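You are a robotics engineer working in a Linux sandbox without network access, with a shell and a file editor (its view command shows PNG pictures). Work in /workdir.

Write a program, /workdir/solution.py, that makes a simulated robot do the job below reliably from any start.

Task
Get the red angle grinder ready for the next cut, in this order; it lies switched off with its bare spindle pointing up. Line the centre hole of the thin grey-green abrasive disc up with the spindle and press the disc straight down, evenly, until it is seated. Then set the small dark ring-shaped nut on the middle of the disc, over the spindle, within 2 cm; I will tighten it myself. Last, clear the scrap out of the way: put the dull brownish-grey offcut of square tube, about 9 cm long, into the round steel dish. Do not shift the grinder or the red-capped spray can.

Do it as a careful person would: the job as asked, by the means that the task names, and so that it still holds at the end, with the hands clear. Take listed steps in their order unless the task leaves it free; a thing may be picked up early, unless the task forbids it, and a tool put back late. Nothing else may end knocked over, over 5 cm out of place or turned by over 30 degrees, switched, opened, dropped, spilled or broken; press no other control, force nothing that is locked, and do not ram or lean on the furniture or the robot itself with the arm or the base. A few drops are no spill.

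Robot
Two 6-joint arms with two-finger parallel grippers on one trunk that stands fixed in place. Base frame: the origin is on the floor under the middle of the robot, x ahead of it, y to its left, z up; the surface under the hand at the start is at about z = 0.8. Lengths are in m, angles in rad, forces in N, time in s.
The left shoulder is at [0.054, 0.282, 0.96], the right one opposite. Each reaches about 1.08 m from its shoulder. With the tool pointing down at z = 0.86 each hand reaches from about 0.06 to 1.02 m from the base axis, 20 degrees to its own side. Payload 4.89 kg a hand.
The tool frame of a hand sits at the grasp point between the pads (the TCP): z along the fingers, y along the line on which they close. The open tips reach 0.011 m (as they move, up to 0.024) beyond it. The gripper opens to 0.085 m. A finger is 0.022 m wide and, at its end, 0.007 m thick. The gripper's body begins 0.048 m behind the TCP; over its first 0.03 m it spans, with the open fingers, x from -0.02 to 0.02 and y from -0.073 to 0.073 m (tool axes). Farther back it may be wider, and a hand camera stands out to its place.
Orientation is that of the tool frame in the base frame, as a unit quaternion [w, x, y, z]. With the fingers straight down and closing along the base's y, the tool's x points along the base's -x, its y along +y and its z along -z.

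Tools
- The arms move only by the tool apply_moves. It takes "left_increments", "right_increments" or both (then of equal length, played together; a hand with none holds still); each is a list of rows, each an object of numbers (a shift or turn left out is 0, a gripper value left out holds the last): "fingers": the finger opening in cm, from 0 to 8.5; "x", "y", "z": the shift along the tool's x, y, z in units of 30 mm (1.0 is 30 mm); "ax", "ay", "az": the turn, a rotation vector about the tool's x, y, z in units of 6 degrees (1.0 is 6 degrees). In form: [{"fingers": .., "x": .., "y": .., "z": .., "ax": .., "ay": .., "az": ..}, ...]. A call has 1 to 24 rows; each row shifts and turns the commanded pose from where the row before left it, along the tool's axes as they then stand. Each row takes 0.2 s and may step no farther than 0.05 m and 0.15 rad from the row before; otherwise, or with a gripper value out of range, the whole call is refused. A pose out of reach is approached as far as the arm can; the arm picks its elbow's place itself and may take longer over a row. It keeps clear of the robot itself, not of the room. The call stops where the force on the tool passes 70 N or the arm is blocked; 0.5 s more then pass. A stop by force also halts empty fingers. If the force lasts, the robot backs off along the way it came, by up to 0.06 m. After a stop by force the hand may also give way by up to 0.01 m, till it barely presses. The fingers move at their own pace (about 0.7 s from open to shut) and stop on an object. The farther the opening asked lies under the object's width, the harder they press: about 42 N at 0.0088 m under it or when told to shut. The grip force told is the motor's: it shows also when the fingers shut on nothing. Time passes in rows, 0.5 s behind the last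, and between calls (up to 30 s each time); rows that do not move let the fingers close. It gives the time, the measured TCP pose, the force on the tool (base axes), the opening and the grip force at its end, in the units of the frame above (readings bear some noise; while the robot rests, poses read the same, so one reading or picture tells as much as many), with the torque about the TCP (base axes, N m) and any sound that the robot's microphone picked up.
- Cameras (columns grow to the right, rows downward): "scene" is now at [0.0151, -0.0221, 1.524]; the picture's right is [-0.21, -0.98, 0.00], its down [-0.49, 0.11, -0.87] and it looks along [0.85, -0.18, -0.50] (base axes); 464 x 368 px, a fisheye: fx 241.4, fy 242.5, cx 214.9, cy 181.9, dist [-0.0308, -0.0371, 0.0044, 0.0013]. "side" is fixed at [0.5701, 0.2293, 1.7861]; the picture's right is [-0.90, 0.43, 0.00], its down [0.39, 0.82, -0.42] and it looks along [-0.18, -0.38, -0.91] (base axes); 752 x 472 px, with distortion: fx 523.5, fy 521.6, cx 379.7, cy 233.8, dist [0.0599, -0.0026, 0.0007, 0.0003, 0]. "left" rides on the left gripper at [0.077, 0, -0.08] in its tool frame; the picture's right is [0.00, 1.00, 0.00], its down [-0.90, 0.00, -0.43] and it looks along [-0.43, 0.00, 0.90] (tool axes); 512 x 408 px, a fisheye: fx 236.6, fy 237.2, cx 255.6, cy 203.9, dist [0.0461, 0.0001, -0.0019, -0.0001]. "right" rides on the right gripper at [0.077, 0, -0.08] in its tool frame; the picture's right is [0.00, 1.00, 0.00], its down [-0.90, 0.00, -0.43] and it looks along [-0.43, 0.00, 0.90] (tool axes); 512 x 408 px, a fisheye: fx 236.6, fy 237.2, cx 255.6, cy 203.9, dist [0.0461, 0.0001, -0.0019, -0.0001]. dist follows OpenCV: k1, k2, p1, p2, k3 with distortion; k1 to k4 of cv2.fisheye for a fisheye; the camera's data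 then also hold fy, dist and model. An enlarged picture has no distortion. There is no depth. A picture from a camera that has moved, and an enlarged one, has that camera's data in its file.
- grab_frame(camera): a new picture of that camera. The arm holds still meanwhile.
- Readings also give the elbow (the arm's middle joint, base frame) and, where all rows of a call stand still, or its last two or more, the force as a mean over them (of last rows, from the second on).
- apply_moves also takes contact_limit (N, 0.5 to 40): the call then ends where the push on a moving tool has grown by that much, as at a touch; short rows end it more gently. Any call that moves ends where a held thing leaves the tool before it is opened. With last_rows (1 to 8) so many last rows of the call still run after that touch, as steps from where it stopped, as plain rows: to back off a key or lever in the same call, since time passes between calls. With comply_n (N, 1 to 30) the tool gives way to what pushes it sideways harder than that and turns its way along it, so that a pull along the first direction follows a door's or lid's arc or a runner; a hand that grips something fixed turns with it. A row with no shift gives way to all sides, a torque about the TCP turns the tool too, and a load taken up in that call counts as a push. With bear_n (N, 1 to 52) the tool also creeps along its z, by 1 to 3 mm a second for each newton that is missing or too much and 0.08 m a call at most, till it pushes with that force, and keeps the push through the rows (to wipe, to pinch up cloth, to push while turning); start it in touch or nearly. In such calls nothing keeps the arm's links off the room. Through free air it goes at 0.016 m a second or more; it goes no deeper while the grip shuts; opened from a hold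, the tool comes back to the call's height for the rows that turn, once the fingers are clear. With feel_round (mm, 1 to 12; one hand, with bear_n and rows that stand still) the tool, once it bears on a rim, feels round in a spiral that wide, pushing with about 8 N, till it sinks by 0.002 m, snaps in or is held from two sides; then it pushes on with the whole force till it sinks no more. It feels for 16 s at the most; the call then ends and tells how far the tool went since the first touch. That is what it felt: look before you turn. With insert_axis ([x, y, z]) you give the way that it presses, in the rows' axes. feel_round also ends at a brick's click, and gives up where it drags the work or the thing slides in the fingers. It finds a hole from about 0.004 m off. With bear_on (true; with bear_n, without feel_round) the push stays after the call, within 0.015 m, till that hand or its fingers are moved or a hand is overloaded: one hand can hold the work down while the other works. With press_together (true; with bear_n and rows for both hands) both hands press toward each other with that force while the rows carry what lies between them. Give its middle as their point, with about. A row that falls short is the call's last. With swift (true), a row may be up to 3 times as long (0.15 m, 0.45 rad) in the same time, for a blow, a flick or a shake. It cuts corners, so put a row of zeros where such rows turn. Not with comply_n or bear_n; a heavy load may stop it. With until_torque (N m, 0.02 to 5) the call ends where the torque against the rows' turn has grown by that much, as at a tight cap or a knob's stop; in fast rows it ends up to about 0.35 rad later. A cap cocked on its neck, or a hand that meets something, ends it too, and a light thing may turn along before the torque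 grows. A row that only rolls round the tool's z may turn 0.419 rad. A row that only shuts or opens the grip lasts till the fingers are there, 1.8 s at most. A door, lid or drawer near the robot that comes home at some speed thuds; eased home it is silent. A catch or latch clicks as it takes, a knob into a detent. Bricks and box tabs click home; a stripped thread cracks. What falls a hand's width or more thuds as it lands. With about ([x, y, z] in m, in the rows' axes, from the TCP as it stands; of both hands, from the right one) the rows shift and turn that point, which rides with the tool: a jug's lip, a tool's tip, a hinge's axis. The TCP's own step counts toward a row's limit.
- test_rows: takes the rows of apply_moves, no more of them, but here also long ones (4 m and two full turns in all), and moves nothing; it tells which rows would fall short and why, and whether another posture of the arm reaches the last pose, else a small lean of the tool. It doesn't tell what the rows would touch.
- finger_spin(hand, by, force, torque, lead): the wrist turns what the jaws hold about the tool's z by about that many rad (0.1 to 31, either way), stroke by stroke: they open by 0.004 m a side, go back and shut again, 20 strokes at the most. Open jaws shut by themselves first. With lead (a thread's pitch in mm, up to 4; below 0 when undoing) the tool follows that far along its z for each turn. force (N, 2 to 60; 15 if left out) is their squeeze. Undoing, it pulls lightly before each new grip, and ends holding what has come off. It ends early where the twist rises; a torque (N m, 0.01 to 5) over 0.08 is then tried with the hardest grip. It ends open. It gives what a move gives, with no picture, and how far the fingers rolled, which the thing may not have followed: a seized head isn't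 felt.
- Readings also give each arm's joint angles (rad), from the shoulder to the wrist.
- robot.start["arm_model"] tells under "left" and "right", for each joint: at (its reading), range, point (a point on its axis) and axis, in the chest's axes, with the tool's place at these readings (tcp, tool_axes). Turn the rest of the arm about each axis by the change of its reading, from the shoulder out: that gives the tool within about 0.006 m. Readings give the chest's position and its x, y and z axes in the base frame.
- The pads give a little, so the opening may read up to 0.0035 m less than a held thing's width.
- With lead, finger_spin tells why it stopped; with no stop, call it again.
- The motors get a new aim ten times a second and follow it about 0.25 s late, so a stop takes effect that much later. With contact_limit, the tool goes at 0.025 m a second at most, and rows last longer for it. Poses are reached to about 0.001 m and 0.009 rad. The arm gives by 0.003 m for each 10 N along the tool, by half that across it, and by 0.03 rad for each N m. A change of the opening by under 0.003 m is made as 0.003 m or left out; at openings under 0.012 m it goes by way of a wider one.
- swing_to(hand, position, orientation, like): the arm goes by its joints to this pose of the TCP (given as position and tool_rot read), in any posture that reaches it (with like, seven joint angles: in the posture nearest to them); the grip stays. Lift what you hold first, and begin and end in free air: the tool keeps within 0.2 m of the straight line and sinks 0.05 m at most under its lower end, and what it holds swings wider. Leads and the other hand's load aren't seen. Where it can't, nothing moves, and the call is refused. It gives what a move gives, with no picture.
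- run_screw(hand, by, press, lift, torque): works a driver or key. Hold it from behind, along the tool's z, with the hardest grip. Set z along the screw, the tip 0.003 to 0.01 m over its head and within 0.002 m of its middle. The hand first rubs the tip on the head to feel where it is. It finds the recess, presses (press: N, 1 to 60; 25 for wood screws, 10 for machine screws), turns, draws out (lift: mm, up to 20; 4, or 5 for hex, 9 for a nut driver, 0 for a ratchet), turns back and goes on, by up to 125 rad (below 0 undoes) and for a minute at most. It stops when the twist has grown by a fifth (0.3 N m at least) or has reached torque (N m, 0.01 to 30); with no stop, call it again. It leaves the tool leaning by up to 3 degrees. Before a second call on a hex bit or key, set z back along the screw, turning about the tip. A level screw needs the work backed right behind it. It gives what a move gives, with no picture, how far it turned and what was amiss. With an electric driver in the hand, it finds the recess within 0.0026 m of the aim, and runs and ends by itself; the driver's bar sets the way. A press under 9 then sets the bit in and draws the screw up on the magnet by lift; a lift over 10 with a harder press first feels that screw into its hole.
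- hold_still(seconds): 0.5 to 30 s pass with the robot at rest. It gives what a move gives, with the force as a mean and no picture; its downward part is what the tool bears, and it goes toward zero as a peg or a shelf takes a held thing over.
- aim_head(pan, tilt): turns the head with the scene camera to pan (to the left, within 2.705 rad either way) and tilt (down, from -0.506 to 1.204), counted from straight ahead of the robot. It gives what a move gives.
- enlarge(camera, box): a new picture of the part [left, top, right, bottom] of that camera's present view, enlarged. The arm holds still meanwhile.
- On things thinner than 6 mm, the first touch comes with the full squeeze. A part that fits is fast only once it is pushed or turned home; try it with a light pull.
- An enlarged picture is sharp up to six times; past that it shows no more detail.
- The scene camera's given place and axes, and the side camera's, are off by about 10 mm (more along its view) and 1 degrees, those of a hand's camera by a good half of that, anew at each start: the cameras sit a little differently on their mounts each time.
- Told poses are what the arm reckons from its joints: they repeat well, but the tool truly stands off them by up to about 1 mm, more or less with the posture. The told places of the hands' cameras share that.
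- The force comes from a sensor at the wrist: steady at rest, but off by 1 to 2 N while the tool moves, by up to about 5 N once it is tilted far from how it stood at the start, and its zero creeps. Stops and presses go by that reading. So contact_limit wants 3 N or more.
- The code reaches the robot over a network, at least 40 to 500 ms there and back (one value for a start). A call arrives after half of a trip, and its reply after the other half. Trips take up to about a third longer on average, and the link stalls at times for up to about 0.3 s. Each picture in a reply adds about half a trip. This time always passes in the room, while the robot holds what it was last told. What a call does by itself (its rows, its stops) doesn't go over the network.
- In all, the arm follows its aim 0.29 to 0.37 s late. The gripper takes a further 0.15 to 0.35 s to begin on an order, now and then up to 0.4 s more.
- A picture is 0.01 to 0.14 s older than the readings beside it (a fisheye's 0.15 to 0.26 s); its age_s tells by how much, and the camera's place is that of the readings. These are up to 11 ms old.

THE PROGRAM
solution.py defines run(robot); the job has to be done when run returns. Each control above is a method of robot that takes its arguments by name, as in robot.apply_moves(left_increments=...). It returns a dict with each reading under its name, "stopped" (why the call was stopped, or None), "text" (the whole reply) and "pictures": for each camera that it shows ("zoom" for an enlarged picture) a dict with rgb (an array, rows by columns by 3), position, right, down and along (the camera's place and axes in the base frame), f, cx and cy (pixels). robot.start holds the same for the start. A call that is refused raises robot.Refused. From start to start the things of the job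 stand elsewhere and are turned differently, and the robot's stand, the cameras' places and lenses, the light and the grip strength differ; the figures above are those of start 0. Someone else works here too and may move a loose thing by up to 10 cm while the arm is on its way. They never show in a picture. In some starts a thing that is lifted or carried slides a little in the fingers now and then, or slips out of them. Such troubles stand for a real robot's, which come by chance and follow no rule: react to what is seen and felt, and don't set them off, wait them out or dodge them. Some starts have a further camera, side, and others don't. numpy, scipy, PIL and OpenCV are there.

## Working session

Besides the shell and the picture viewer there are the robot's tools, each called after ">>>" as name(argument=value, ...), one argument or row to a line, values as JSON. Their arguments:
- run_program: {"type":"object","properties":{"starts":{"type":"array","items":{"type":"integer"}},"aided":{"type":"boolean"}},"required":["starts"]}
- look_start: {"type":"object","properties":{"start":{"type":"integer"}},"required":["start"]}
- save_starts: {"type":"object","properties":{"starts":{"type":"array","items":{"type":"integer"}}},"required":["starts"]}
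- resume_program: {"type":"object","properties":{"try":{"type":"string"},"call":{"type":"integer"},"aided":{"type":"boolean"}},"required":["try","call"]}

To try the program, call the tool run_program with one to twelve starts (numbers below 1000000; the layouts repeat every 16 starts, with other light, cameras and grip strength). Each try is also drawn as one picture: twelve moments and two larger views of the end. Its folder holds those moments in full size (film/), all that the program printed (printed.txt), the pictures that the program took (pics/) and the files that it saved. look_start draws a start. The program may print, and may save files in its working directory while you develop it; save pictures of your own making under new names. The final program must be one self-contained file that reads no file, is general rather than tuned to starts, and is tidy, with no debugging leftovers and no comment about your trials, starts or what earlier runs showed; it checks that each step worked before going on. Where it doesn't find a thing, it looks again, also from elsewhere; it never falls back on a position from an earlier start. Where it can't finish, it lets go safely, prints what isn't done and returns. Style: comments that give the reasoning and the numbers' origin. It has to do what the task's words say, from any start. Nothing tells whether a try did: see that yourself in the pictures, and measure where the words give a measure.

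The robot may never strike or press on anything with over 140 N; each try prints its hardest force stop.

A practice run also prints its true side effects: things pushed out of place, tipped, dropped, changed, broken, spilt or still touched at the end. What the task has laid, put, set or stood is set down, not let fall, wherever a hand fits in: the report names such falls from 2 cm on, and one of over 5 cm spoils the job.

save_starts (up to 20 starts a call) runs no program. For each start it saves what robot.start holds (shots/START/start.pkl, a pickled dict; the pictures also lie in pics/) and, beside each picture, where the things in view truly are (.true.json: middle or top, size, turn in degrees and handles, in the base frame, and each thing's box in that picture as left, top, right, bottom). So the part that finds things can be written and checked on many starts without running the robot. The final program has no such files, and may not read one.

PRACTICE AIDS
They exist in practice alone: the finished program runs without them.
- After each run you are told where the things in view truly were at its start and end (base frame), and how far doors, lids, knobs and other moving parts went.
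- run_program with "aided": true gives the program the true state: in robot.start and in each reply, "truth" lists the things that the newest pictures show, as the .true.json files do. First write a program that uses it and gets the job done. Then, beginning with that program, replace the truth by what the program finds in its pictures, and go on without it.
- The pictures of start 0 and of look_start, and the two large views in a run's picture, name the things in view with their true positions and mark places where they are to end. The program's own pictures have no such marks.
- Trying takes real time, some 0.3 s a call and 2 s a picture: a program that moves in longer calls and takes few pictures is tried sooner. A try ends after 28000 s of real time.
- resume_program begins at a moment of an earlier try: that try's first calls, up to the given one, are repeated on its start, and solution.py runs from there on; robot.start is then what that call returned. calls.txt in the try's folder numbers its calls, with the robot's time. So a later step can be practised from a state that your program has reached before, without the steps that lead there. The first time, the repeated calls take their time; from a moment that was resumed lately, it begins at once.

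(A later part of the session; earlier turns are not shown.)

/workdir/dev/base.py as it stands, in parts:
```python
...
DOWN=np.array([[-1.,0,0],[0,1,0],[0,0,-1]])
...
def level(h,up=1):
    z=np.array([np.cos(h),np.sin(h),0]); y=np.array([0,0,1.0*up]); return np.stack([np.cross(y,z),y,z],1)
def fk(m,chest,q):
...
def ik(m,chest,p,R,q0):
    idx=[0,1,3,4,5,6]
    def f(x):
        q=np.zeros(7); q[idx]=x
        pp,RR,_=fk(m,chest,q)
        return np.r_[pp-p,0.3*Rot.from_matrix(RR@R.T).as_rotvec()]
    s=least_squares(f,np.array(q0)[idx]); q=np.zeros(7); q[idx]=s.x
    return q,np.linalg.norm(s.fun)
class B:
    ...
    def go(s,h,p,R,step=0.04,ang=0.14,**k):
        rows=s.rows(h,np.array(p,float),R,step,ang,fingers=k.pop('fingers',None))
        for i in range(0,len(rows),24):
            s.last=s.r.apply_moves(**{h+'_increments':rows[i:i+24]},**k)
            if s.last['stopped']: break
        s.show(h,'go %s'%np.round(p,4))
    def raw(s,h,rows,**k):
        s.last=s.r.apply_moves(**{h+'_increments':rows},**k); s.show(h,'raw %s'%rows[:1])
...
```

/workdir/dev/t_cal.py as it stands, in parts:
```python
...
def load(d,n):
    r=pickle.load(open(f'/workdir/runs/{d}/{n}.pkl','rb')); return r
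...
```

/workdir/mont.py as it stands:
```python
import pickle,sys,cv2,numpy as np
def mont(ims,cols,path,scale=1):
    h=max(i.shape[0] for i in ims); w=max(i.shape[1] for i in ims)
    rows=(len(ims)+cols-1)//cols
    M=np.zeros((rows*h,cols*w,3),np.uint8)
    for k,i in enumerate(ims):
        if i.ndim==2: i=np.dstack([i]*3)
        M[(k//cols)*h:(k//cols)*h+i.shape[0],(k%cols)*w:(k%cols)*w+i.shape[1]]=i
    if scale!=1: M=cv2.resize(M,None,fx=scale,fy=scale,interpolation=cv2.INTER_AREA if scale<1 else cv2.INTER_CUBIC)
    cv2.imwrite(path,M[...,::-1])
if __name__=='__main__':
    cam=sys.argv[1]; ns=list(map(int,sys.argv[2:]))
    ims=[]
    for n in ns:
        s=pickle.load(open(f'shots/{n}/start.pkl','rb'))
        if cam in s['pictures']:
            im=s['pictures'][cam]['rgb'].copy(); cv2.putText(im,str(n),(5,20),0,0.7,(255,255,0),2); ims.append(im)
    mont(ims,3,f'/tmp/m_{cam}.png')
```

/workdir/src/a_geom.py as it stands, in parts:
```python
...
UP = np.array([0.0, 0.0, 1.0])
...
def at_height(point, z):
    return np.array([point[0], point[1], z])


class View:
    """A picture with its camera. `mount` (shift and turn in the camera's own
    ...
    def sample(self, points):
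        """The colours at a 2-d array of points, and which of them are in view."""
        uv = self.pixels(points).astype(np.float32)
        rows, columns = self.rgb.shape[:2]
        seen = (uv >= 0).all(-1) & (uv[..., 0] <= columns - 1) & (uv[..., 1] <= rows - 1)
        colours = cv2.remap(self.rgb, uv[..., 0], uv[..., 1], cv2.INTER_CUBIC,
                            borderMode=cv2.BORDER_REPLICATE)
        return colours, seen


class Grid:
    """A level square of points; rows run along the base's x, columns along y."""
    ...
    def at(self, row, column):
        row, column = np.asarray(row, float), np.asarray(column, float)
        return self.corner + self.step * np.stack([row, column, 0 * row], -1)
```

View /workdir/runs/011_start0/film.png

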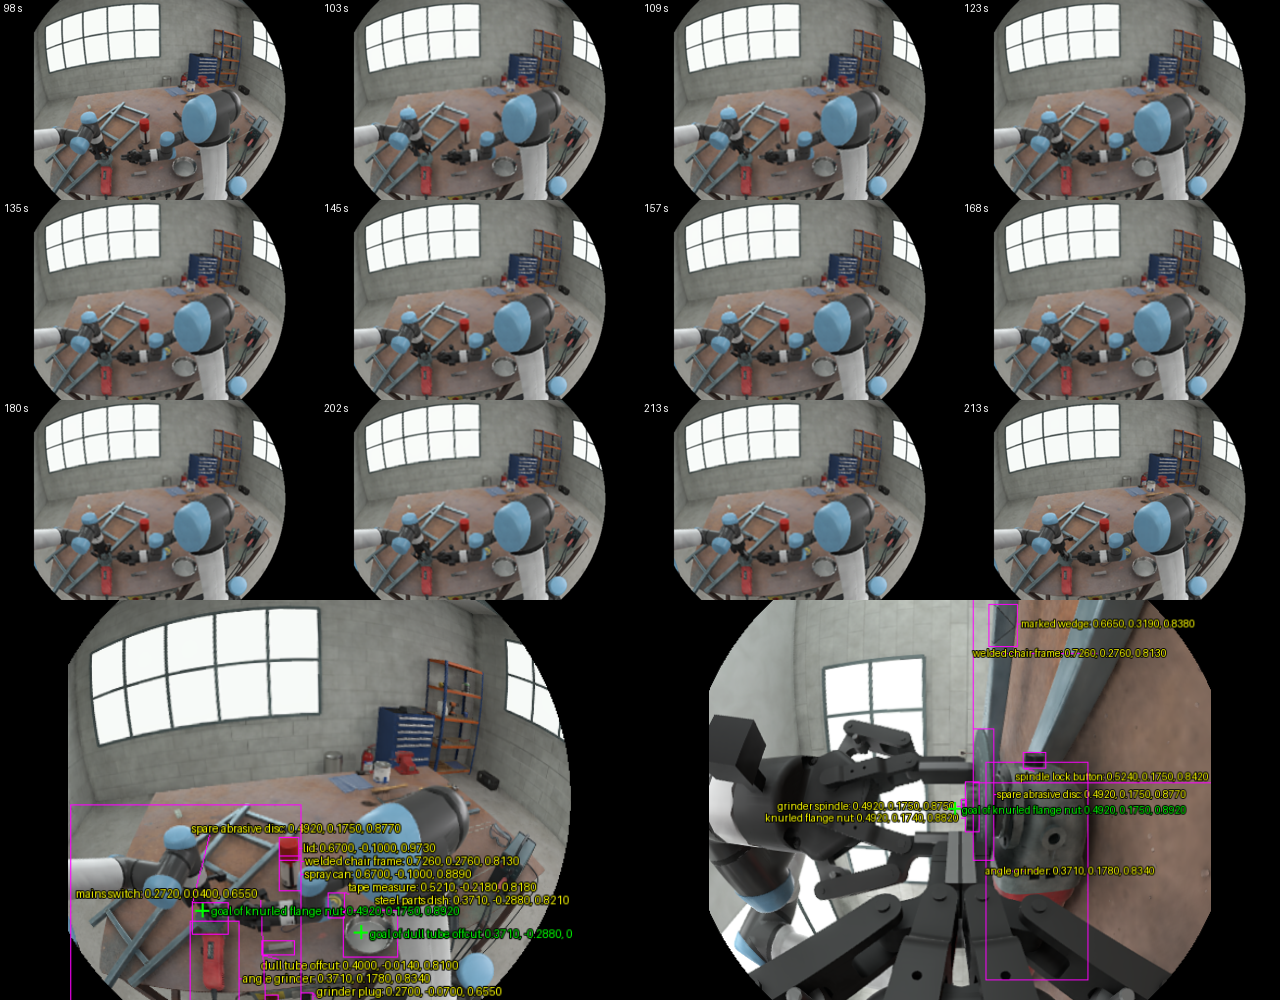

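```bash
cd /workdir; python3 - <<'EOF'
import pickle,numpy as np,sys
sys.path.insert(0,'dev')
from base import *
s=pickle.load(open('shots/3/start.pkl','rb'))
m=s['arm_model']['right']; ch=np.array(s['chest position'])
print(m)
for hd in (70,85,95):
    R=level(np.radians(hd),-1); p=np.array([0.492,0.175,0.877])-0.061*R[:,2]
    q,e=ik(m,ch,p,R,[0.3,0.6,0,1.9,0.9,-0.45,1.5])
    print(hd,np.round(q,2),round(e,5),np.round(fk(m,ch,q)[2],3).tolist())
import cv2
im=cv2.imread('runs/011_start0/film/05_145s.png'); print(im.shape)
cv2.imwrite('/tmp/v.png',cv2.resize(im[im.shape[0]//2:,:],None,fx=3,fy=3,interpolation=cv2.INTER_CUBIC))
EOF
```

```text
{'at': [0.22689, 0.0548, 0.0, 1.51983, 1.57429, 1.57132, 0.2241], 'range': [[-2.96706, 2.96706], [-1.65806, 1.95477], [0.0, 0.0], [0.03491, 2.86234], [-1.15192, 4.76475], [-2.96706, 2.96706], [-3.05433, 3.05433]], 'point': [[0.06, -0.42, 0.0], [0.029, -0.2855, 0.0], [0.029, -0.2855, 0.0], [0.0811, -0.4079, 0.4244], [0.4631, -0.3198, 0.4228], [0.4345, -0.196, 0.4228], [0.5319, -0.1736, 0.3228]], 'axis': [[0.0, 0.0, 1.0], [-0.2249, 0.9744, 0.0], [0.0, 0.0, 0.0], [-0.2249, 0.9744, 0.0], [0.2249, -0.9744, 0.0], [-0.9744, -0.2249, 0.0005], [-0.0003, -0.0007, -1.0]], 'slides': [False, False, False, False, False, False, False], 'tcp': [0.5319, -0.1737, 0.1807], 'tool_axes': [[-1.0, -0.0028, 0.0003], [-0.0028, 1.0, -0.0007], [-0.0003, -0.0007, -1.0]]}
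70 [ 0.46  0.58  0.    2.03  1.04 -0.8   1.57] 0.0 [[0.06, -0.42, 0.96], [-0.001, -0.296, 0.96], [-0.001, -0.296, 0.96], [0.267, -0.311, 1.315], [0.444, -0.224, 0.977], [0.388, -0.11, 0.977], [0.423, -0.016, 0.877]]
85 [ 0.35  0.65  0.    1.88  0.96 -0.44  1.57] 0.0 [[0.06, -0.42, 0.96], [0.012, -0.29, 0.96], [0.012, -0.29, 0.96], [0.299, -0.324, 1.298], [0.51, -0.246, 0.977], [0.466, -0.127, 0.977], [0.474, -0.027, 0.877]]
95 [ 0.32  0.72  0.    1.74  0.89 -0.23  1.57] 0.0 [[0.06, -0.42, 0.96], [0.017, -0.289, 0.96], [0.017, -0.289, 0.96], [0.323, -0.325, 1.281], [0.558, -0.248, 0.977], [0.518, -0.127, 0.977], [0.51, -0.027, 0.877]]
(400, 640, 3)
```

View /tmp/v.png

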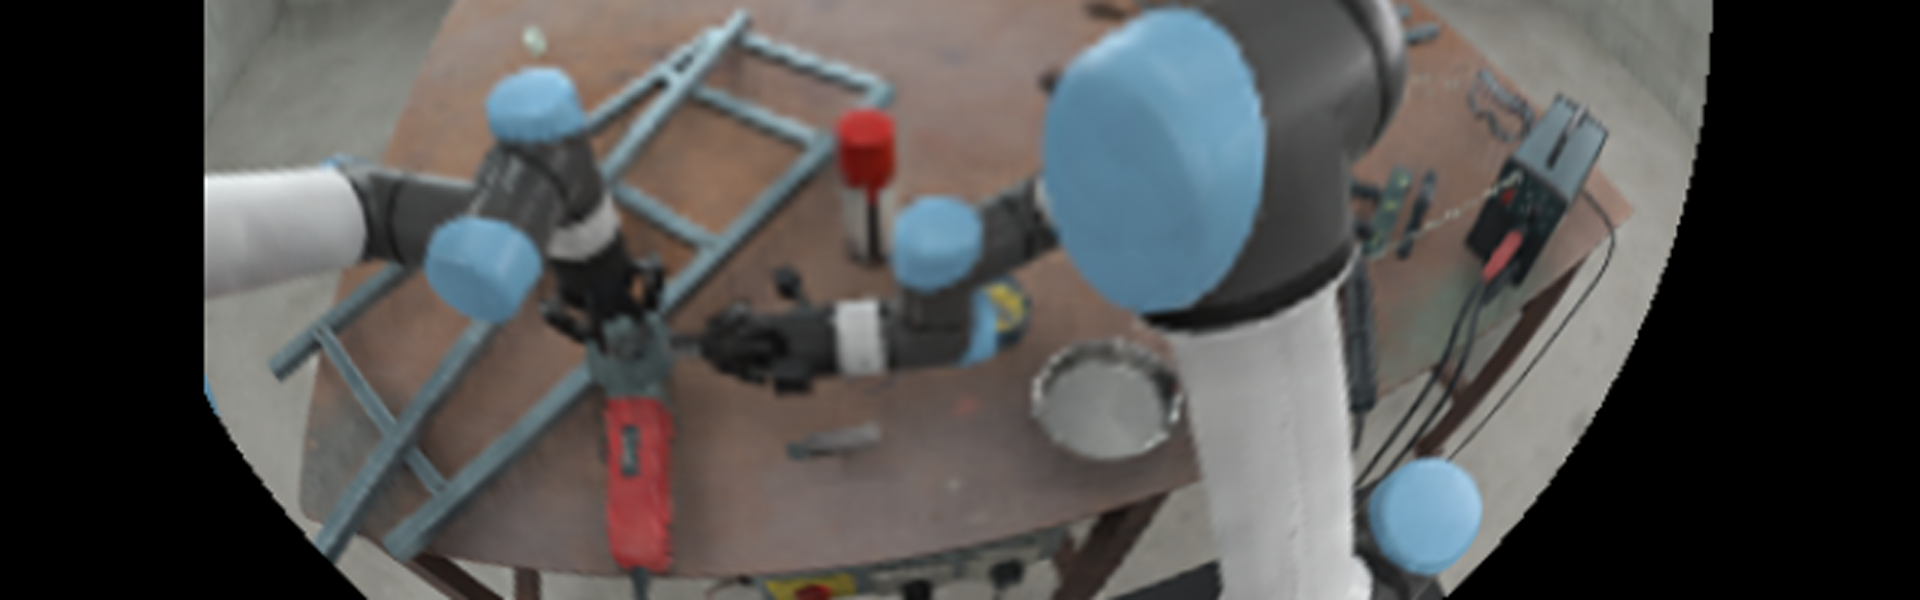

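```bash
cd /workdir; ls runs/002_start0/*.pkl runs/003_start0/*.pkl runs/004_start0/*.pkl runs/005_start0/*.pkl runs/006_start0/*.pkl runs/007_start0/*.pkl | grep -v _f | xargs -n1 | sed 's/runs\///' | tr '\n' ' '; python3 - <<'EOF'
import pickle,glob,cv2,sys
sys.path.insert(0,'/workdir')
from mont import mont
ims=[]
for f in sorted(glob.glob('/workdir/runs/00[2-7]_start0/*.pkl')):
    if f.endswith('_f.pkl'): continue
    r=pickle.load(open(f,'rb')); k,p=list(r['pictures'].items())[0]
    if k!='zoom': continue
    im=cv2.resize(p['rgb'],(320,320),interpolation=cv2.INTER_AREA); cv2.putText(im,f.split('/')[-2][:3]+f.split('/')[-1][:-4],(5,20),0,0.7,(255,255,0),2); ims.append(im)
mont(ims,6,'/tmp/v.png'); print(len(ims))
EOF
```

```text
002_start0/a.pkl 002_start0/b.pkl 002_start0/c.pkl 002_start0/d.pkl 002_start0/e.pkl 002_start0/f.pkl 002_start0/g.pkl 002_start0/h.pkl 002_start0/i.pkl 002_start0/j.pkl 002_start0/k.pkl 003_start0/closed.pkl 003_start0/held.pkl 003_start0/lift.pkl 003_start0/over.pkl 003_start0/overs.pkl 003_start0/pre.pkl 003_start0/pre2.pkl 003_start0/scene.pkl 003_start0/side.pkl 004_start0/after.pkl 004_start0/after_s.pkl 004_start0/back.pkl 004_start0/back_s.pkl 004_start0/down.pkl 004_start0/down_s.pkl 004_start0/open_s.pkl 004_start0/press10_s.pkl 004_start0/press20_s.pkl 004_start0/press32_s.pkl 004_start0/touch_s.pkl 005_start0/n0.pkl 005_start0/n1.pkl 005_start0/n2.pkl 005_start0/n2s.pkl 005_start0/n3.pkl 005_start0/n3s.pkl 005_start0/n4.pkl 005_start0/n4s.pkl 005_start0/n5.pkl 005_start0/n5s.pkl 006_start0/n0.pkl 006_start0/n1.pkl 006_start0/n2.pkl 006_start0/n2s.pkl 006_start0/n3.pkl 006_start0/n3s.pkl 006_start0/n4.pkl 006_start0/n4s.pkl 006_start0/n5.pkl 006_start0/n5s.pkl 007_start0/n2.pkl 007_start0/n2s.pkl 007_start0/n3.pkl 007_start0/n3s.pkl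 007_start0/n4.pkl 007_start0/n4s.pkl 007_start0/n5.pkl 007_start0/n5s.pkl 50
```

View /tmp/v.png

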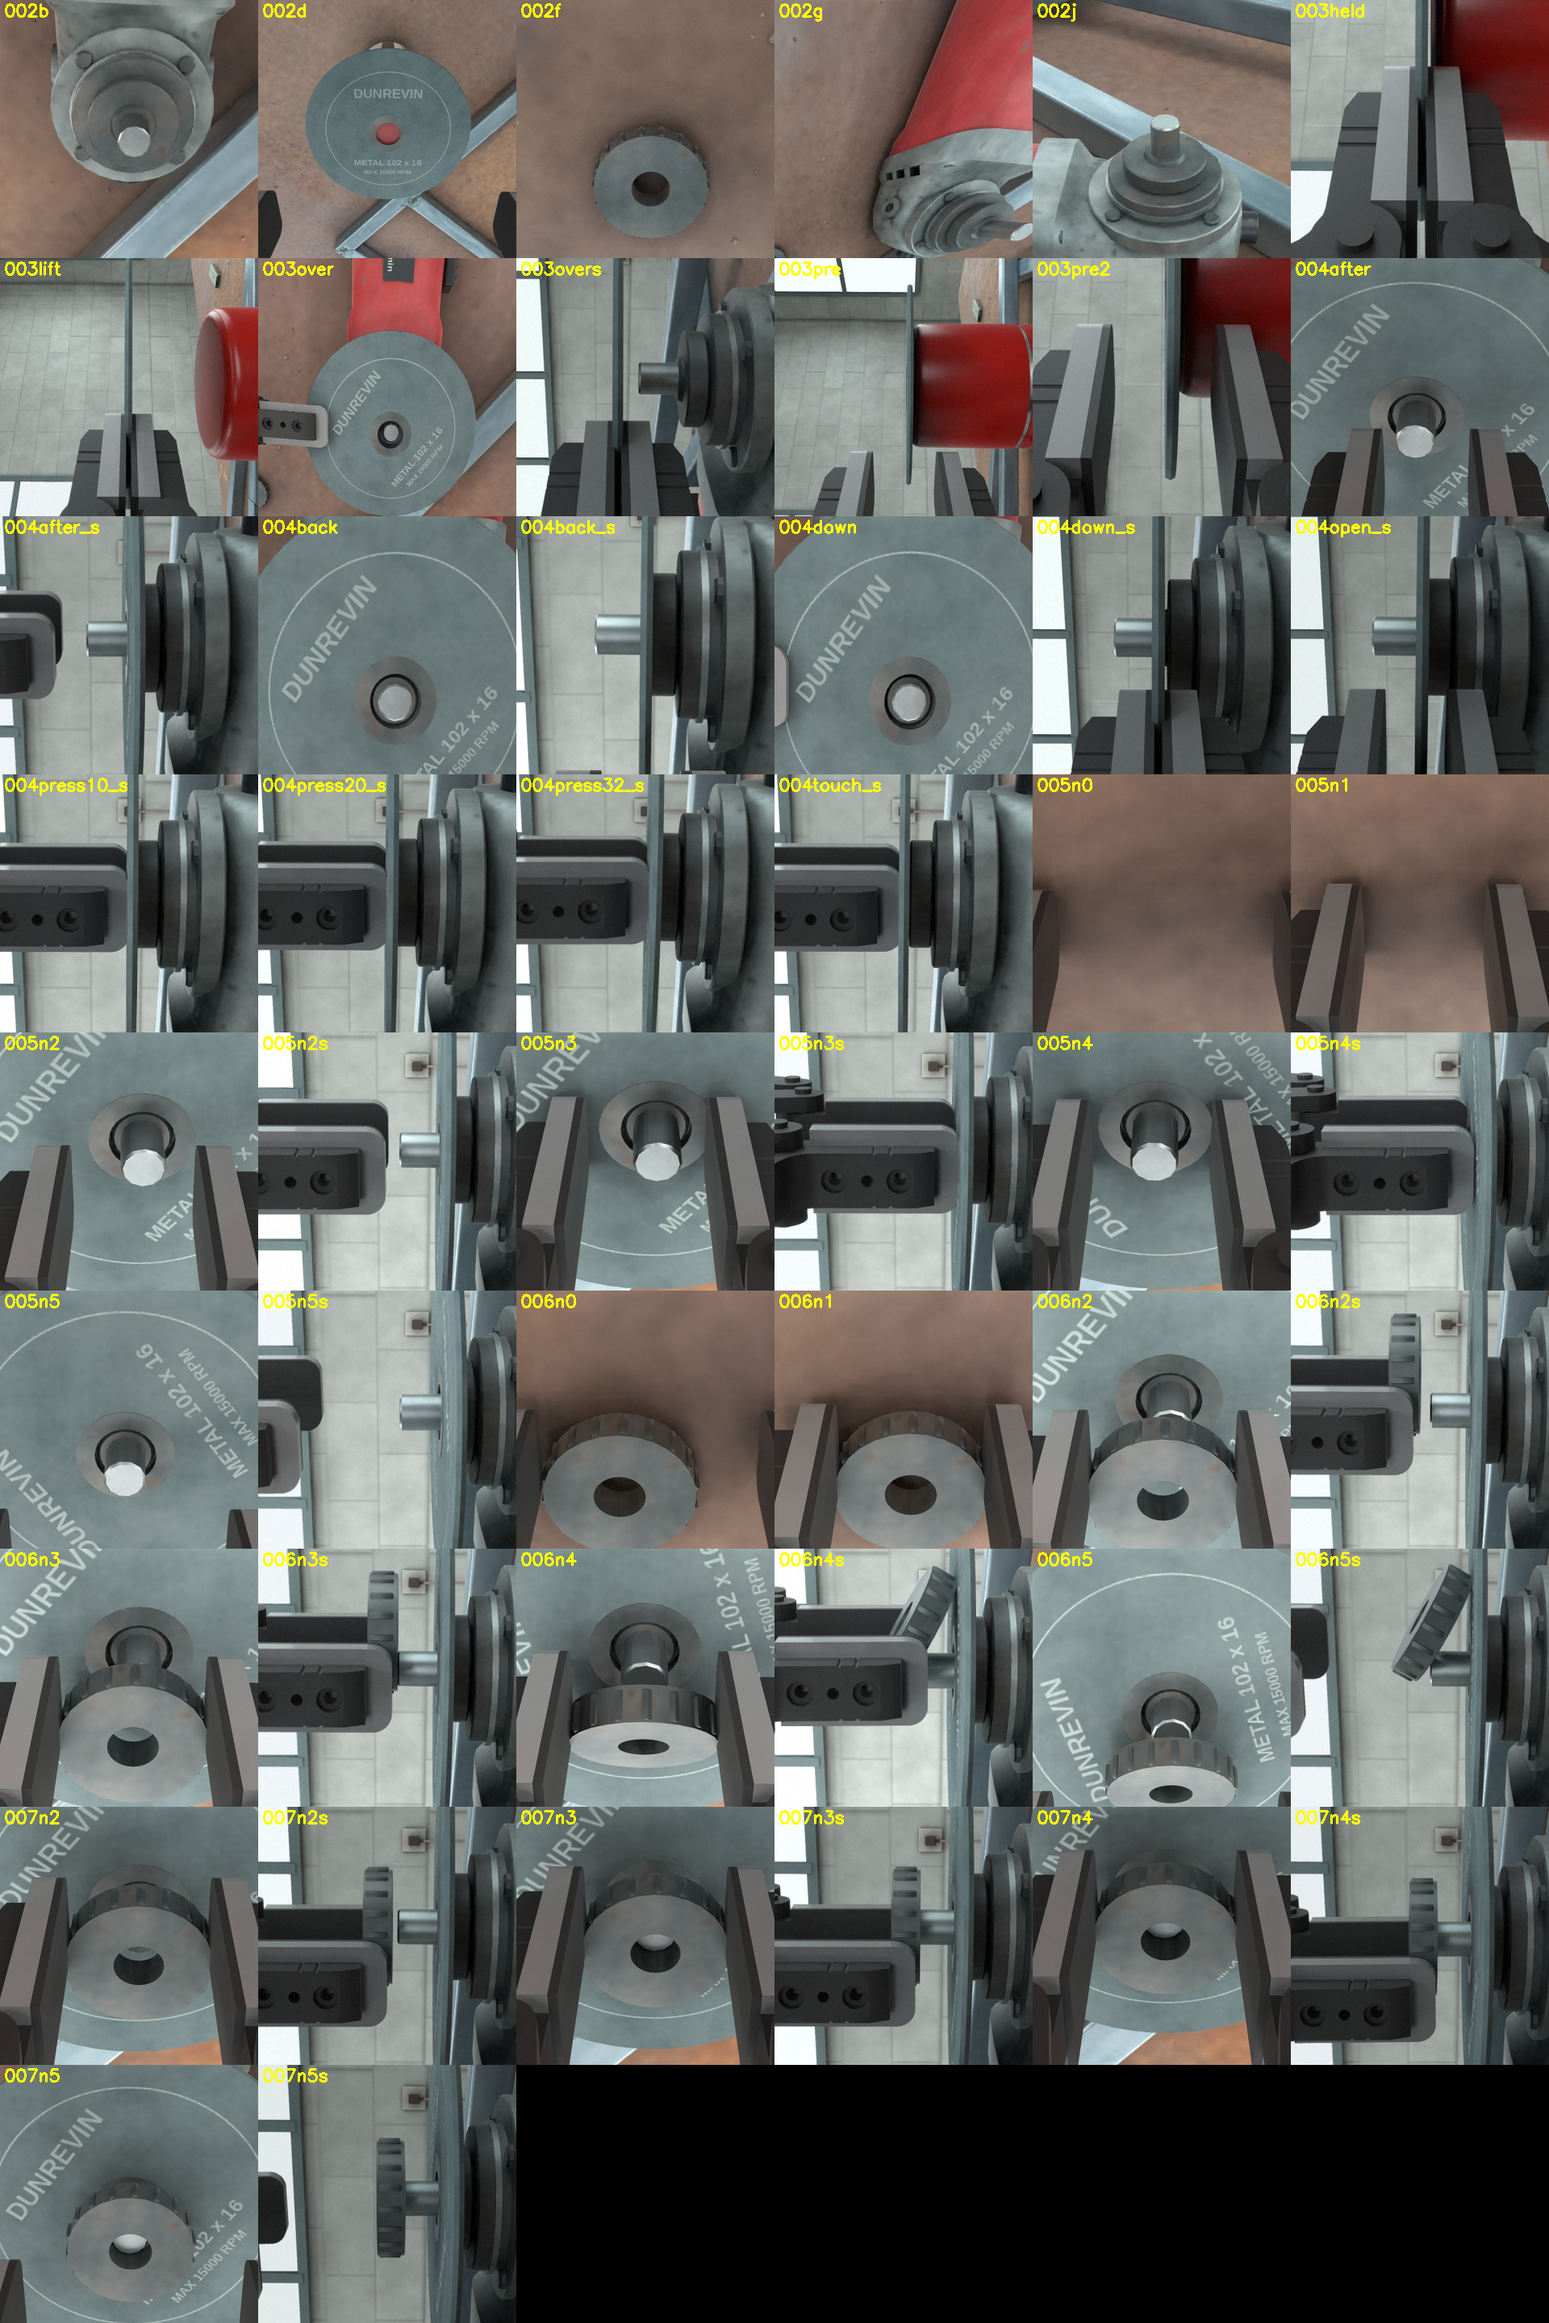

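```bash
cd /workdir/src; python3 - <<'EOF'
s=open('a_geom.py').read()
s=s.replace('''        seen = (uv >= 0).all(-1) & (uv[..., 0] <= columns - 1) & (uv[..., 1] <= rows - 1)
''','''        seen = (uv >= 0).all(-1) & (uv[..., 0] <= columns - 1) & (uv[..., 1] <= rows - 1)
        if self.dist is not None:
            # A whole picture has a dark rim from 1.05 rad outward, and the open
            # fingers fill its lower part but for a strip between them.
            across, down = np.moveaxis((uv - self.middle) / self.focal, -1, 0)
            seen &= (np.hypot(across, down) < 1.05) & ((down < 0.1) | (np.abs(across) < 0.2) & (down < 0.5))
''')
open('a_geom.py','w').write(s)
EOF
cat > b_vision.py <<'EOF'


def rings(*radii):
    """An outline of circles about one centre: points and their normals, as complex numbers."""
    normals = np.exp(2j * np.pi * np.arange(72) / 72)
    return np.concatenate([r * normals for r in radii]), np.tile(normals, len(radii))


def rectangle(length, width):
    along, across = np.linspace(-0.45, 0.45, 36) * length, np.linspace(-0.35, 0.35, 12) * width
    points = np.r_[along + 0.5j * width, 0.5 * length + 1j * across]
    normals = np.r_[np.full(36, 1j), np.ones(12)]
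    return np.r_[points, -points], np.r_[normals, -normals]


def in_plane(z):
    return np.stack([z.real, z.imag, 0 * z.real], -1)


def tones(colours):
    """Brightness, warmth (red over blue) and greenness, as logarithms, so that
    exposure and colour cast only add a constant."""
    red, green, blue = np.moveaxis(np.log(np.maximum(colours, 0) + 8), -1, 0)
    return np.stack([(red + green + blue) / 3, red - blue, green - (red + blue) / 2], -1)


# Shadows change the brightness alone, so a change of hue says more about an outline.
EDGE_WEIGHTS = np.array([1.0, 1.5, 1.5], np.float32)


def edge_field(views, grid):
    """Per grid point, the direction of the edge there (as a doubled angle, so
    that dark-to-light equals light-to-dark) times its clearness from 0 to 1.
    It is a mean over the views: only edges at the grid's height coincide."""
    total, count = 0, 0
    for view in views:
        colours, seen = view.sample(grid.points)
        if seen.sum() < 100:
            continue
        smooth = cv2.GaussianBlur(tones(colours) * EDGE_WEIGHTS, (0, 0), 1.0)
        rows, columns = np.gradient(smooth, axis=(0, 1))
        energy = (rows ** 2 + columns ** 2).sum(-1)
        field = ((rows + 1j * columns) ** 2).sum(-1) / (energy + 6 * np.median(energy[seen]) + 1e-7)
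        total, count = total + field * seen, count + seen
    return total / np.maximum(count, 1) + np.zeros(grid.points.shape[:2])


def search(views, outline, centre, half, step, heights, angles=(0.0,)):
    """The places (score, position, angle) where a level outline fits best, best first."""
    points, normals = outline
    reach = int(np.abs(points).max() / step) + 2
    best = None
    for z in heights:
        grid = Grid(at_height(centre, z), half + reach * step, step)
        field = edge_field(views, grid)
        for angle in angles:
            cells = np.round(points * np.exp(1j * angle) / step) + reach * (1 + 1j)
            kernel = np.zeros((2 * reach + 1,) * 2, complex)
            np.add.at(kernel, (cells.real.astype(int), cells.imag.astype(int)),
                      (normals * np.exp(1j * angle)) ** 2 / len(points))
            score = sum(cv2.filter2D(np.float32(part(field)), -1, np.float32(part(kernel)))
                        for part in (np.real, np.imag))[reach:-reach, reach:-reach]
            now = np.stack([score, 0 * score + z, 0 * score + angle])
            best = now if best is None else np.where(score > best[0], now, best)
    peaks = np.argwhere(best[0] >= cv2.dilate(best[0], np.ones((reach | 1,) * 2)))
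    peaks = sorted(peaks, key=lambda cell: -best[0][tuple(cell)])[:8]
    return [(best[0, r, c], at_height(grid.at(r + reach, c + reach), best[1, r, c]), best[2, r, c])
            for r, c in peaks]


def fit(views, outline, position, angle=0.0, span=0.004, loose=0.0):
    """Fits a level outline to the edges within `span` of it. `loose` is how far
    its height may be off. Gives position, angle and the share of it that was seen."""
    points, normals = outline
    start = np.r_[position, angle]
    pose, prior = start.copy(), np.array([1.0, 1.0, loose + 1e-6, 0.3])

    def placed(pose):
        spin = np.exp(1j * pose[3])
        return pose[:3] + in_plane(points * spin), in_plane(normals * spin)

    for reach in (span, span / 2, span / 3):
        where, out = placed(pose)
        offsets = np.linspace(-1.3, 1.3, 41) * reach
        edges = []
        for view in views:
            # Three neighbouring lines across the edge, to even out the grain.
            colours, seen = zip(*(view.sample(where[:, None] + offsets[:, None] * out[:, None]
                                              + side * reach * np.cross(UP, out)[:, None])
                                  for side in (-0.2, 0, 0.2)))
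            smooth = cv2.GaussianBlur(tones(np.mean(colours, 0)) * EDGE_WEIGHTS, (13, 1), 2.0)
            slope = np.linalg.norm(np.gradient(smooth, axis=1), axis=-1)
            peak = (slope * np.exp(-0.5 * (offsets / reach) ** 2))[:, 2:-2].argmax(1) + 2
            index = np.arange(len(peak))
            for _ in range(2):
                peak += (slope[index, peak + 1] > slope[index, peak]) & (peak < 38)
                peak -= (slope[index, peak - 1] > slope[index, peak]) & (peak > 2)
            before, top, after = (slope[index, peak + k] for k in (-1, 0, 1))
            good = seen[1].all(1) & (top >= before) & (top > after)
            shift = offsets[peak] + (offsets[1] - offsets[0]) * 0.5 * (before - after) / (before - 2 * top + after - 1e-9)
            edges += [(i, view.place, where[i] + shift[i] * out[i] - view.place) for i in index[good]]
        if len(edges) < 12:
            return pose[:3], pose[3], 0.0
        index, places, rays = map(np.array, zip(*edges))

        def misses(pose):
            where, out = placed(pose)
            hits = places + rays * ((pose[2] - places[:, 2]) / rays[:, 2])[:, None]
            return ((hits - where[index]) * out[index]).sum(1)

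        pose = least_squares(lambda p: np.r_[misses(p) / (0.15 * reach), 0.5 * (p - start) / prior],
                             pose, loss="cauchy", x_scale=[0.001, 0.001, 0.001, 0.02]).x
    return pose[:3], pose[3], (np.abs(misses(pose)) < span / 8).sum() / (len(points) * len(views))
EOF
cd ../dev; cat > common.py <<'EOF'
import sys,pickle,time,glob,json,warnings
sys.path.insert(0,'/workdir')
from mont import mont
exec(''.join(open(f).read() for f in sorted(glob.glob('/workdir/src/[ab]_*.py'))))
def load(d,n): return pickle.load(open(f'/workdir/runs/{d}/{n}.pkl','rb'))
def pic(r): return list(r['pictures'].values())[0]
M=pickle.load(open('/workdir/dev/mounts012.pkl','rb'))
def views_of(s,ks=range(7),hands=('left','right')): return [View(pic(load(f'012_start{s}',f'{h}{k}')),M[s,h][0]) for h in hands for k in ks]
def truth(s):
    T={}
    for h in('left','right'):
        for k in range(7):
            for t in load(f'012_start{s}',f'{h}{k}')['truth']: T[t['name']]=t
    return T
np.set_printoptions(precision=4,suppress=True,linewidth=200)
EOF
cat > t_det.py <<'EOF'
from common import *
for s in (0,4,5,7):
    V=views_of(s,(0,3,4,5,6)); T=truth(s); C=np.array([0.52,0,0.8])
    for name,sh,step,hs,ang,tn in [('nut',rings(0.0157,0.0052),0.0015,[0.8075],[0],'knurled flange nut'),('dish',rings(0.074),0.002,[0.842],[0],'steel parts dish'),
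        ('offcut',rectangle(0.07,0.021),0.0015,[0.82],np.radians(np.arange(0,180,6)),'dull tube offcut'),('disc',rings(0.051),0.003,np.arange(0.8,1.05,0.008),[0],'spare abrasive disc'),
        ('spindle',rings(0.005),0.0015,np.arange(0.87,0.905,0.006),[0],'grinder spindle')]:
        t=time.time()
        c=search(V,sh,C if name!='spindle' else np.array(T[tn]['centre'])+[0.01,0.01,0],0.36 if name!='spindle' else 0.05,step,hs,ang)
        p,a,q=fit(V,sh,c[0][1],c[0][2],0.004,0.01)
        print(s,name,np.round([x[0] for x in c[:3]],2),c[0][1],'fit err',np.round(1000*(p-T[tn]['centre']),1),round(np.degrees(a),1),round(q,2),'2nd',c[1][1],'%.1fs'%(time.time()-t))
EOF
python3 t_det.py
```

```text
0 nut [0.87 0.28 0.26] [0.5515 0.0405 0.8075] fit err [0.7 0.3 2.5] -1.4 0.39 2nd [ 0.829  -0.0585  0.8075] 0.8s
0 dish [0.68 0.27 0.27] [ 0.372 -0.286  0.842] fit err [ 0.3  1.8 20.7] 3.4 0.17 2nd [0.666 0.21  0.842] 0.6s
0 offcut [0.87 0.65 0.65] [ 0.4015 -0.024   0.82  ] fit err [  0.7 -10.5  10. ] 89.8 0.47 2nd [0.742  0.0345 0.82  ] 2.0s
0 disc [0.41 0.41 0.39] [ 0.532 -0.231  0.8  ] fit err [-136.2 -133.1 -203.4] -0.6 0.33 2nd [ 0.67  -0.099  1.   ] 6.0s
0 spindle [0.65 0.22 0.18] [0.493 0.176 0.888] fit err [ 1.2  1.3 13.2] -3.4 0.59 2nd [0.478 0.17  0.87 ] 0.1s
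4 nut [0.86 0.33 0.26] [0.5005 0.0405 0.8075] fit err [-0.2  0.7  3.1] 2.7 0.5 2nd [0.805  0.0225 0.8075] 0.8s
4 dish [0.67 0.3  0.27] [ 0.33  -0.198  0.842] fit err [ 0.5  1.6 20.3] -4.5 0.22 2nd [0.846 0.256 0.842] 0.6s
4 offcut [0.85 0.65 0.64] [ 0.3505 -0.024   0.82  ] fit err [  0.6 -10.4  10.4] 89.7 0.53 2nd [0.5545 0.159  0.82  ] 1.9s
4 disc [0.49 0.38 0.37] [ 0.619 -0.099  1.   ] fit err [-0.5  1.1  0.4] -0.5 0.13 2nd [ 0.481 -0.231  0.8  ] 5.7s
4 spindle [0.63 0.2  0.18] [0.444 0.177 0.888] fit err [ 0.4  0.8 14.7] -17.8 0.55 2nd [0.429 0.171 0.87 ] 0.1s
5 nut [0.86 0.28 0.27] [0.601  0.0405 0.8075] fit err [0.7 0.1 3. ] -5.7 0.29 2nd [ 0.847  -0.054   0.8075] 0.7s
5 dish [0.64 0.3  0.29] [ 0.43  -0.2    0.842] fit err [ 0.6  1.5 21.5] -4.2 0.29 2nd [0.714 0.212 0.842] 0.5s
5 offcut [0.86 0.64 0.63] [ 0.451 -0.024  0.82 ] fit err [  0.4 -10.8  11. ] 89.7 0.51 2nd [0.6235 0.186  0.82  ] 1.8s
5 disc [0.42 0.38 0.35] [ 0.829 -0.057  0.848] fit err [ 108.8   42.8 -152.4] -1.1 0.08 2nd [ 0.583 -0.231  0.8  ] 5.5s
5 spindle [0.6  0.24 0.16] [0.543  0.1755 0.888 ] fit err [ 0.8 -0.3 13.2] 15.4 0.59 2nd [0.528  0.1695 0.87  ] 0.1s
7 nut [0.87 0.26 0.26] [0.5005 0.0405 0.8075] fit err [-0.4 -0.1  3.1] 1.3 0.48 2nd [0.3475 0.0225 0.8075] 0.8s
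7 dish [0.67 0.3  0.27] [ 0.328 -0.2    0.842] fit err [-0.9  0.8 20.3] -1.2 0.26 2nd [0.846 0.254 0.842] 0.6s
7 offcut [0.87 0.65 0.65] [ 0.3505 -0.024   0.82  ] fit err [  0.3 -10.9  10. ] 89.9 0.52 2nd [0.5635 0.15   0.82  ] 1.7s
7 disc [0.51 0.39 0.37] [ 0.619 -0.099  1.   ] fit err [-0.   0.1 -0.7] 3.4 0.16 2nd [ 0.478 -0.228  0.808] 6.3s
7 spindle [0.63 0.19 0.17] [0.444 0.176 0.888] fit err [ 0.3  1.2 14.2] 11.9 0.62 2nd [0.429 0.17  0.87 ] 0.2s
```

```bash
cd /workdir; cat > dev/e11.py <<'EOF'
def run(robot):
    b=B(robot); out=[]
    import builtins
    b.show=lambda *a,**k:None
    b.go('left',[0.492,0.175,1.05],DOWN); b.go('left',[0.492,0.175,0.95],DOWN)
    def seq(name,rows,n):
        p0,R0=b.pose('left'); L=[]
        for i in range(n):
            b.raw('left',rows); p,R=b.pose('left'); L.append(np.round(1000*(p-p0),1).tolist())
        print(name,' '.join('(%g %g %g)'%tuple(x) for x in L))
    seq('still',[{},{}],3)
    seq('x+.3',[{'x':-0.01},{},{}],7)
    seq('x-.3',[{'x':0.01},{},{}],7)
    seq('y+.3',[{'y':0.01},{},{}],7)
    seq('y-.3',[{'y':-0.01},{},{}],7)
    seq('z-1',[{'z':1/30},{},{}],8)
    seq('wig',[{'z':-0.1,'y':0.07},{},{'z':0.1,'y':-0.07},{},{}],6)
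    seq('wigslow',[{'z':-0.1,'y':0.07},{}]+[{'z':0.025,'y':-0.0175}]*4+[{},{}],6)
    seq('z-4slow',[{'z':0.5/30}]*8+[{},{}],4)
EOF
cat dev/base.py dev/e11.py > solution.py
```

```text
(no output)
```

>>> run_program(
  starts=[1],
  aided=true,
)

```text
start 1: the program ran to its end; ended at 92 s after 57 calls; force stops 0; side effects: none; picture: runs/013_start1/film.png
truly, at the start (base frame, m): grinder spindle middle [0.492, 0.125, 0.875], turned to -0.0 degrees (shut 0.0, open 360.0); knurled flange nut middle [0.55, -0.01, 0.804], turned 90.0 degrees; spare abrasive disc middle [0.67, -0.15, 1.0], turned 90.0 degrees; dull tube offcut middle [0.4, -0.064, 0.81], turned 90.0 degrees; steel parts dish middle [0.38, -0.25, 0.821], turned 90.0 degrees; lid middle [0.67, -0.15, 0.973], turned 90.0 degrees; spindle lock button middle [0.524, 0.123, 0.842], slid to -0.0 (shut 0.0, open 0.004); angle grinder middle [0.371, 0.131, 0.834], turned -3.0 degrees; grinder switch middle [0.394, 0.163, 0.83], slid to 0.0 (shut 0.0, open 0.013); spray can middle [0.67, -0.15, 0.889], turned 90.0 degrees; tape measure middle [0.521, -0.268, 0.818], turned 113.0 degrees; earth clamp middle [0.727, -0.435, 0.909], turned 96.0 degrees
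truly, at the end (base frame, m): grinder spindle middle [0.492, 0.125, 0.875], turned to -0.0 degrees (shut 0.0, open 360.0); knurled flange nut middle [0.55, -0.01, 0.804], turned 90.0 degrees; spare abrasive disc middle [0.67, -0.15, 1.0], turned 90.0 degrees; dull tube offcut middle [0.4, -0.064, 0.81], turned 90.0 degrees; steel parts dish middle [0.38, -0.25, 0.821], turned 90.0 degrees; spindle lock button middle [0.524, 0.123, 0.842], slid to -0.0 (shut 0.0, open 0.004); grinder switch middle [0.394, 0.163, 0.83], slid to -0.0 (shut 0.0, open 0.013); angle grinder middle [0.371, 0.131, 0.834], turned -3.0 degrees; marked wedge middle [0.665, 0.269, 0.838], turned 152.0 degrees; welded chair frame middle [0.726, 0.226, 0.813], turned 138.0 degrees; lid middle [0.67, -0.15, 0.973], turned 90.0 degrees; wrist strap middle [0.494, -0.156, 0.803]; long tube tail middle [0.288, 0.468, 0.837], turned to -0.0 degrees (shut -30.0, open 90.0); spray can middle [0.67, -0.15, 0.889], turned 90.0 degrees; mains switch middle [0.272, -0.01, 0.655], turned to 90.0 degrees (shut 0.0, open 90.0); tape measure middle [0.521, -0.268, 0.818], turned 113.0 degrees
truly, parts that move: grinder spindle turns from 0 (shut) to 360 (open) degrees: -0 at the start, -0 to -0 on the way, -0 at the end; spindle lock button slides from 0 (shut) to 4 (open) mm: -0 at the start, -0 to -0 on the way, -0 at the end; grinder switch slides from 0 (shut) to 13 (open) mm: 0 at the start, 0 to 0 on the way, -0 at the end; long tube tail turns from -30 (shut) to 90 (open) degrees: -0 at the start, -0 to -0 on the way, -0 at the end; mains switch turns from 0 (shut) to 90 (open) degrees: 90 at the start, 90 to 90 on the way, 90 at the end
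still (0 0 0.3) (0 0 0.2) (0 0 0.2)
x+.3 (0 0 0) (0 0 0) (0.8 -0.5 0.2) (0.8 -0.5 0.2) (0.8 -0.5 0.2) (1.3 0.4 0.2) (2.1 -0.1 0.1)
x-.3 (0 0 0) (-0.7 0.7 0.2) (-1.5 -0.4 0) (-1.5 -0.4 0) (-1.5 -0.4 0) (-2 0 0) (-2 0 0)
y+.3 (0 0 0) (0 0 0) (0 0 0) (-0.5 1.5 0.1) (-0.5 1.5 0.1) (-0.5 1.5 0.1) (-0.5 1.5 0.1)
y-.3 (0 0 0) (0 0 0) (0 0 0) (0 0 0) (0.4 -1 0) (0.4 -1.1 0) (0.4 -1.1 0)
z-1 (0 0.3 -1.1) (0 0.1 -2) (0.3 -0.1 -3) (0 -0.1 -4.1) (-0.1 0.1 -4.9) (-0.2 0.2 -6.1) (-0.2 0.1 -7.1) (-0.2 -0.1 -8)
wig (0 0 0.3) (-0.1 0 0.4) (-0.1 0.1 0.5) (0 -0.3 -0.3) (0 -0.4 0) (-0.2 -0.4 0.3)
wigslow (-0.1 -0.1 -0.1) (0.1 -0.3 -0.2) (0.4 0.4 -0.5) (0.3 0.8 -1.4) (0.3 0.9 -1.6) (0.3 0.8 -1.7)
z-4slow (0.4 -0.1 -3.8) (0.4 0.1 -7.6) (0.2 0 -11.1) (0.3 0.1 -16.1)
```

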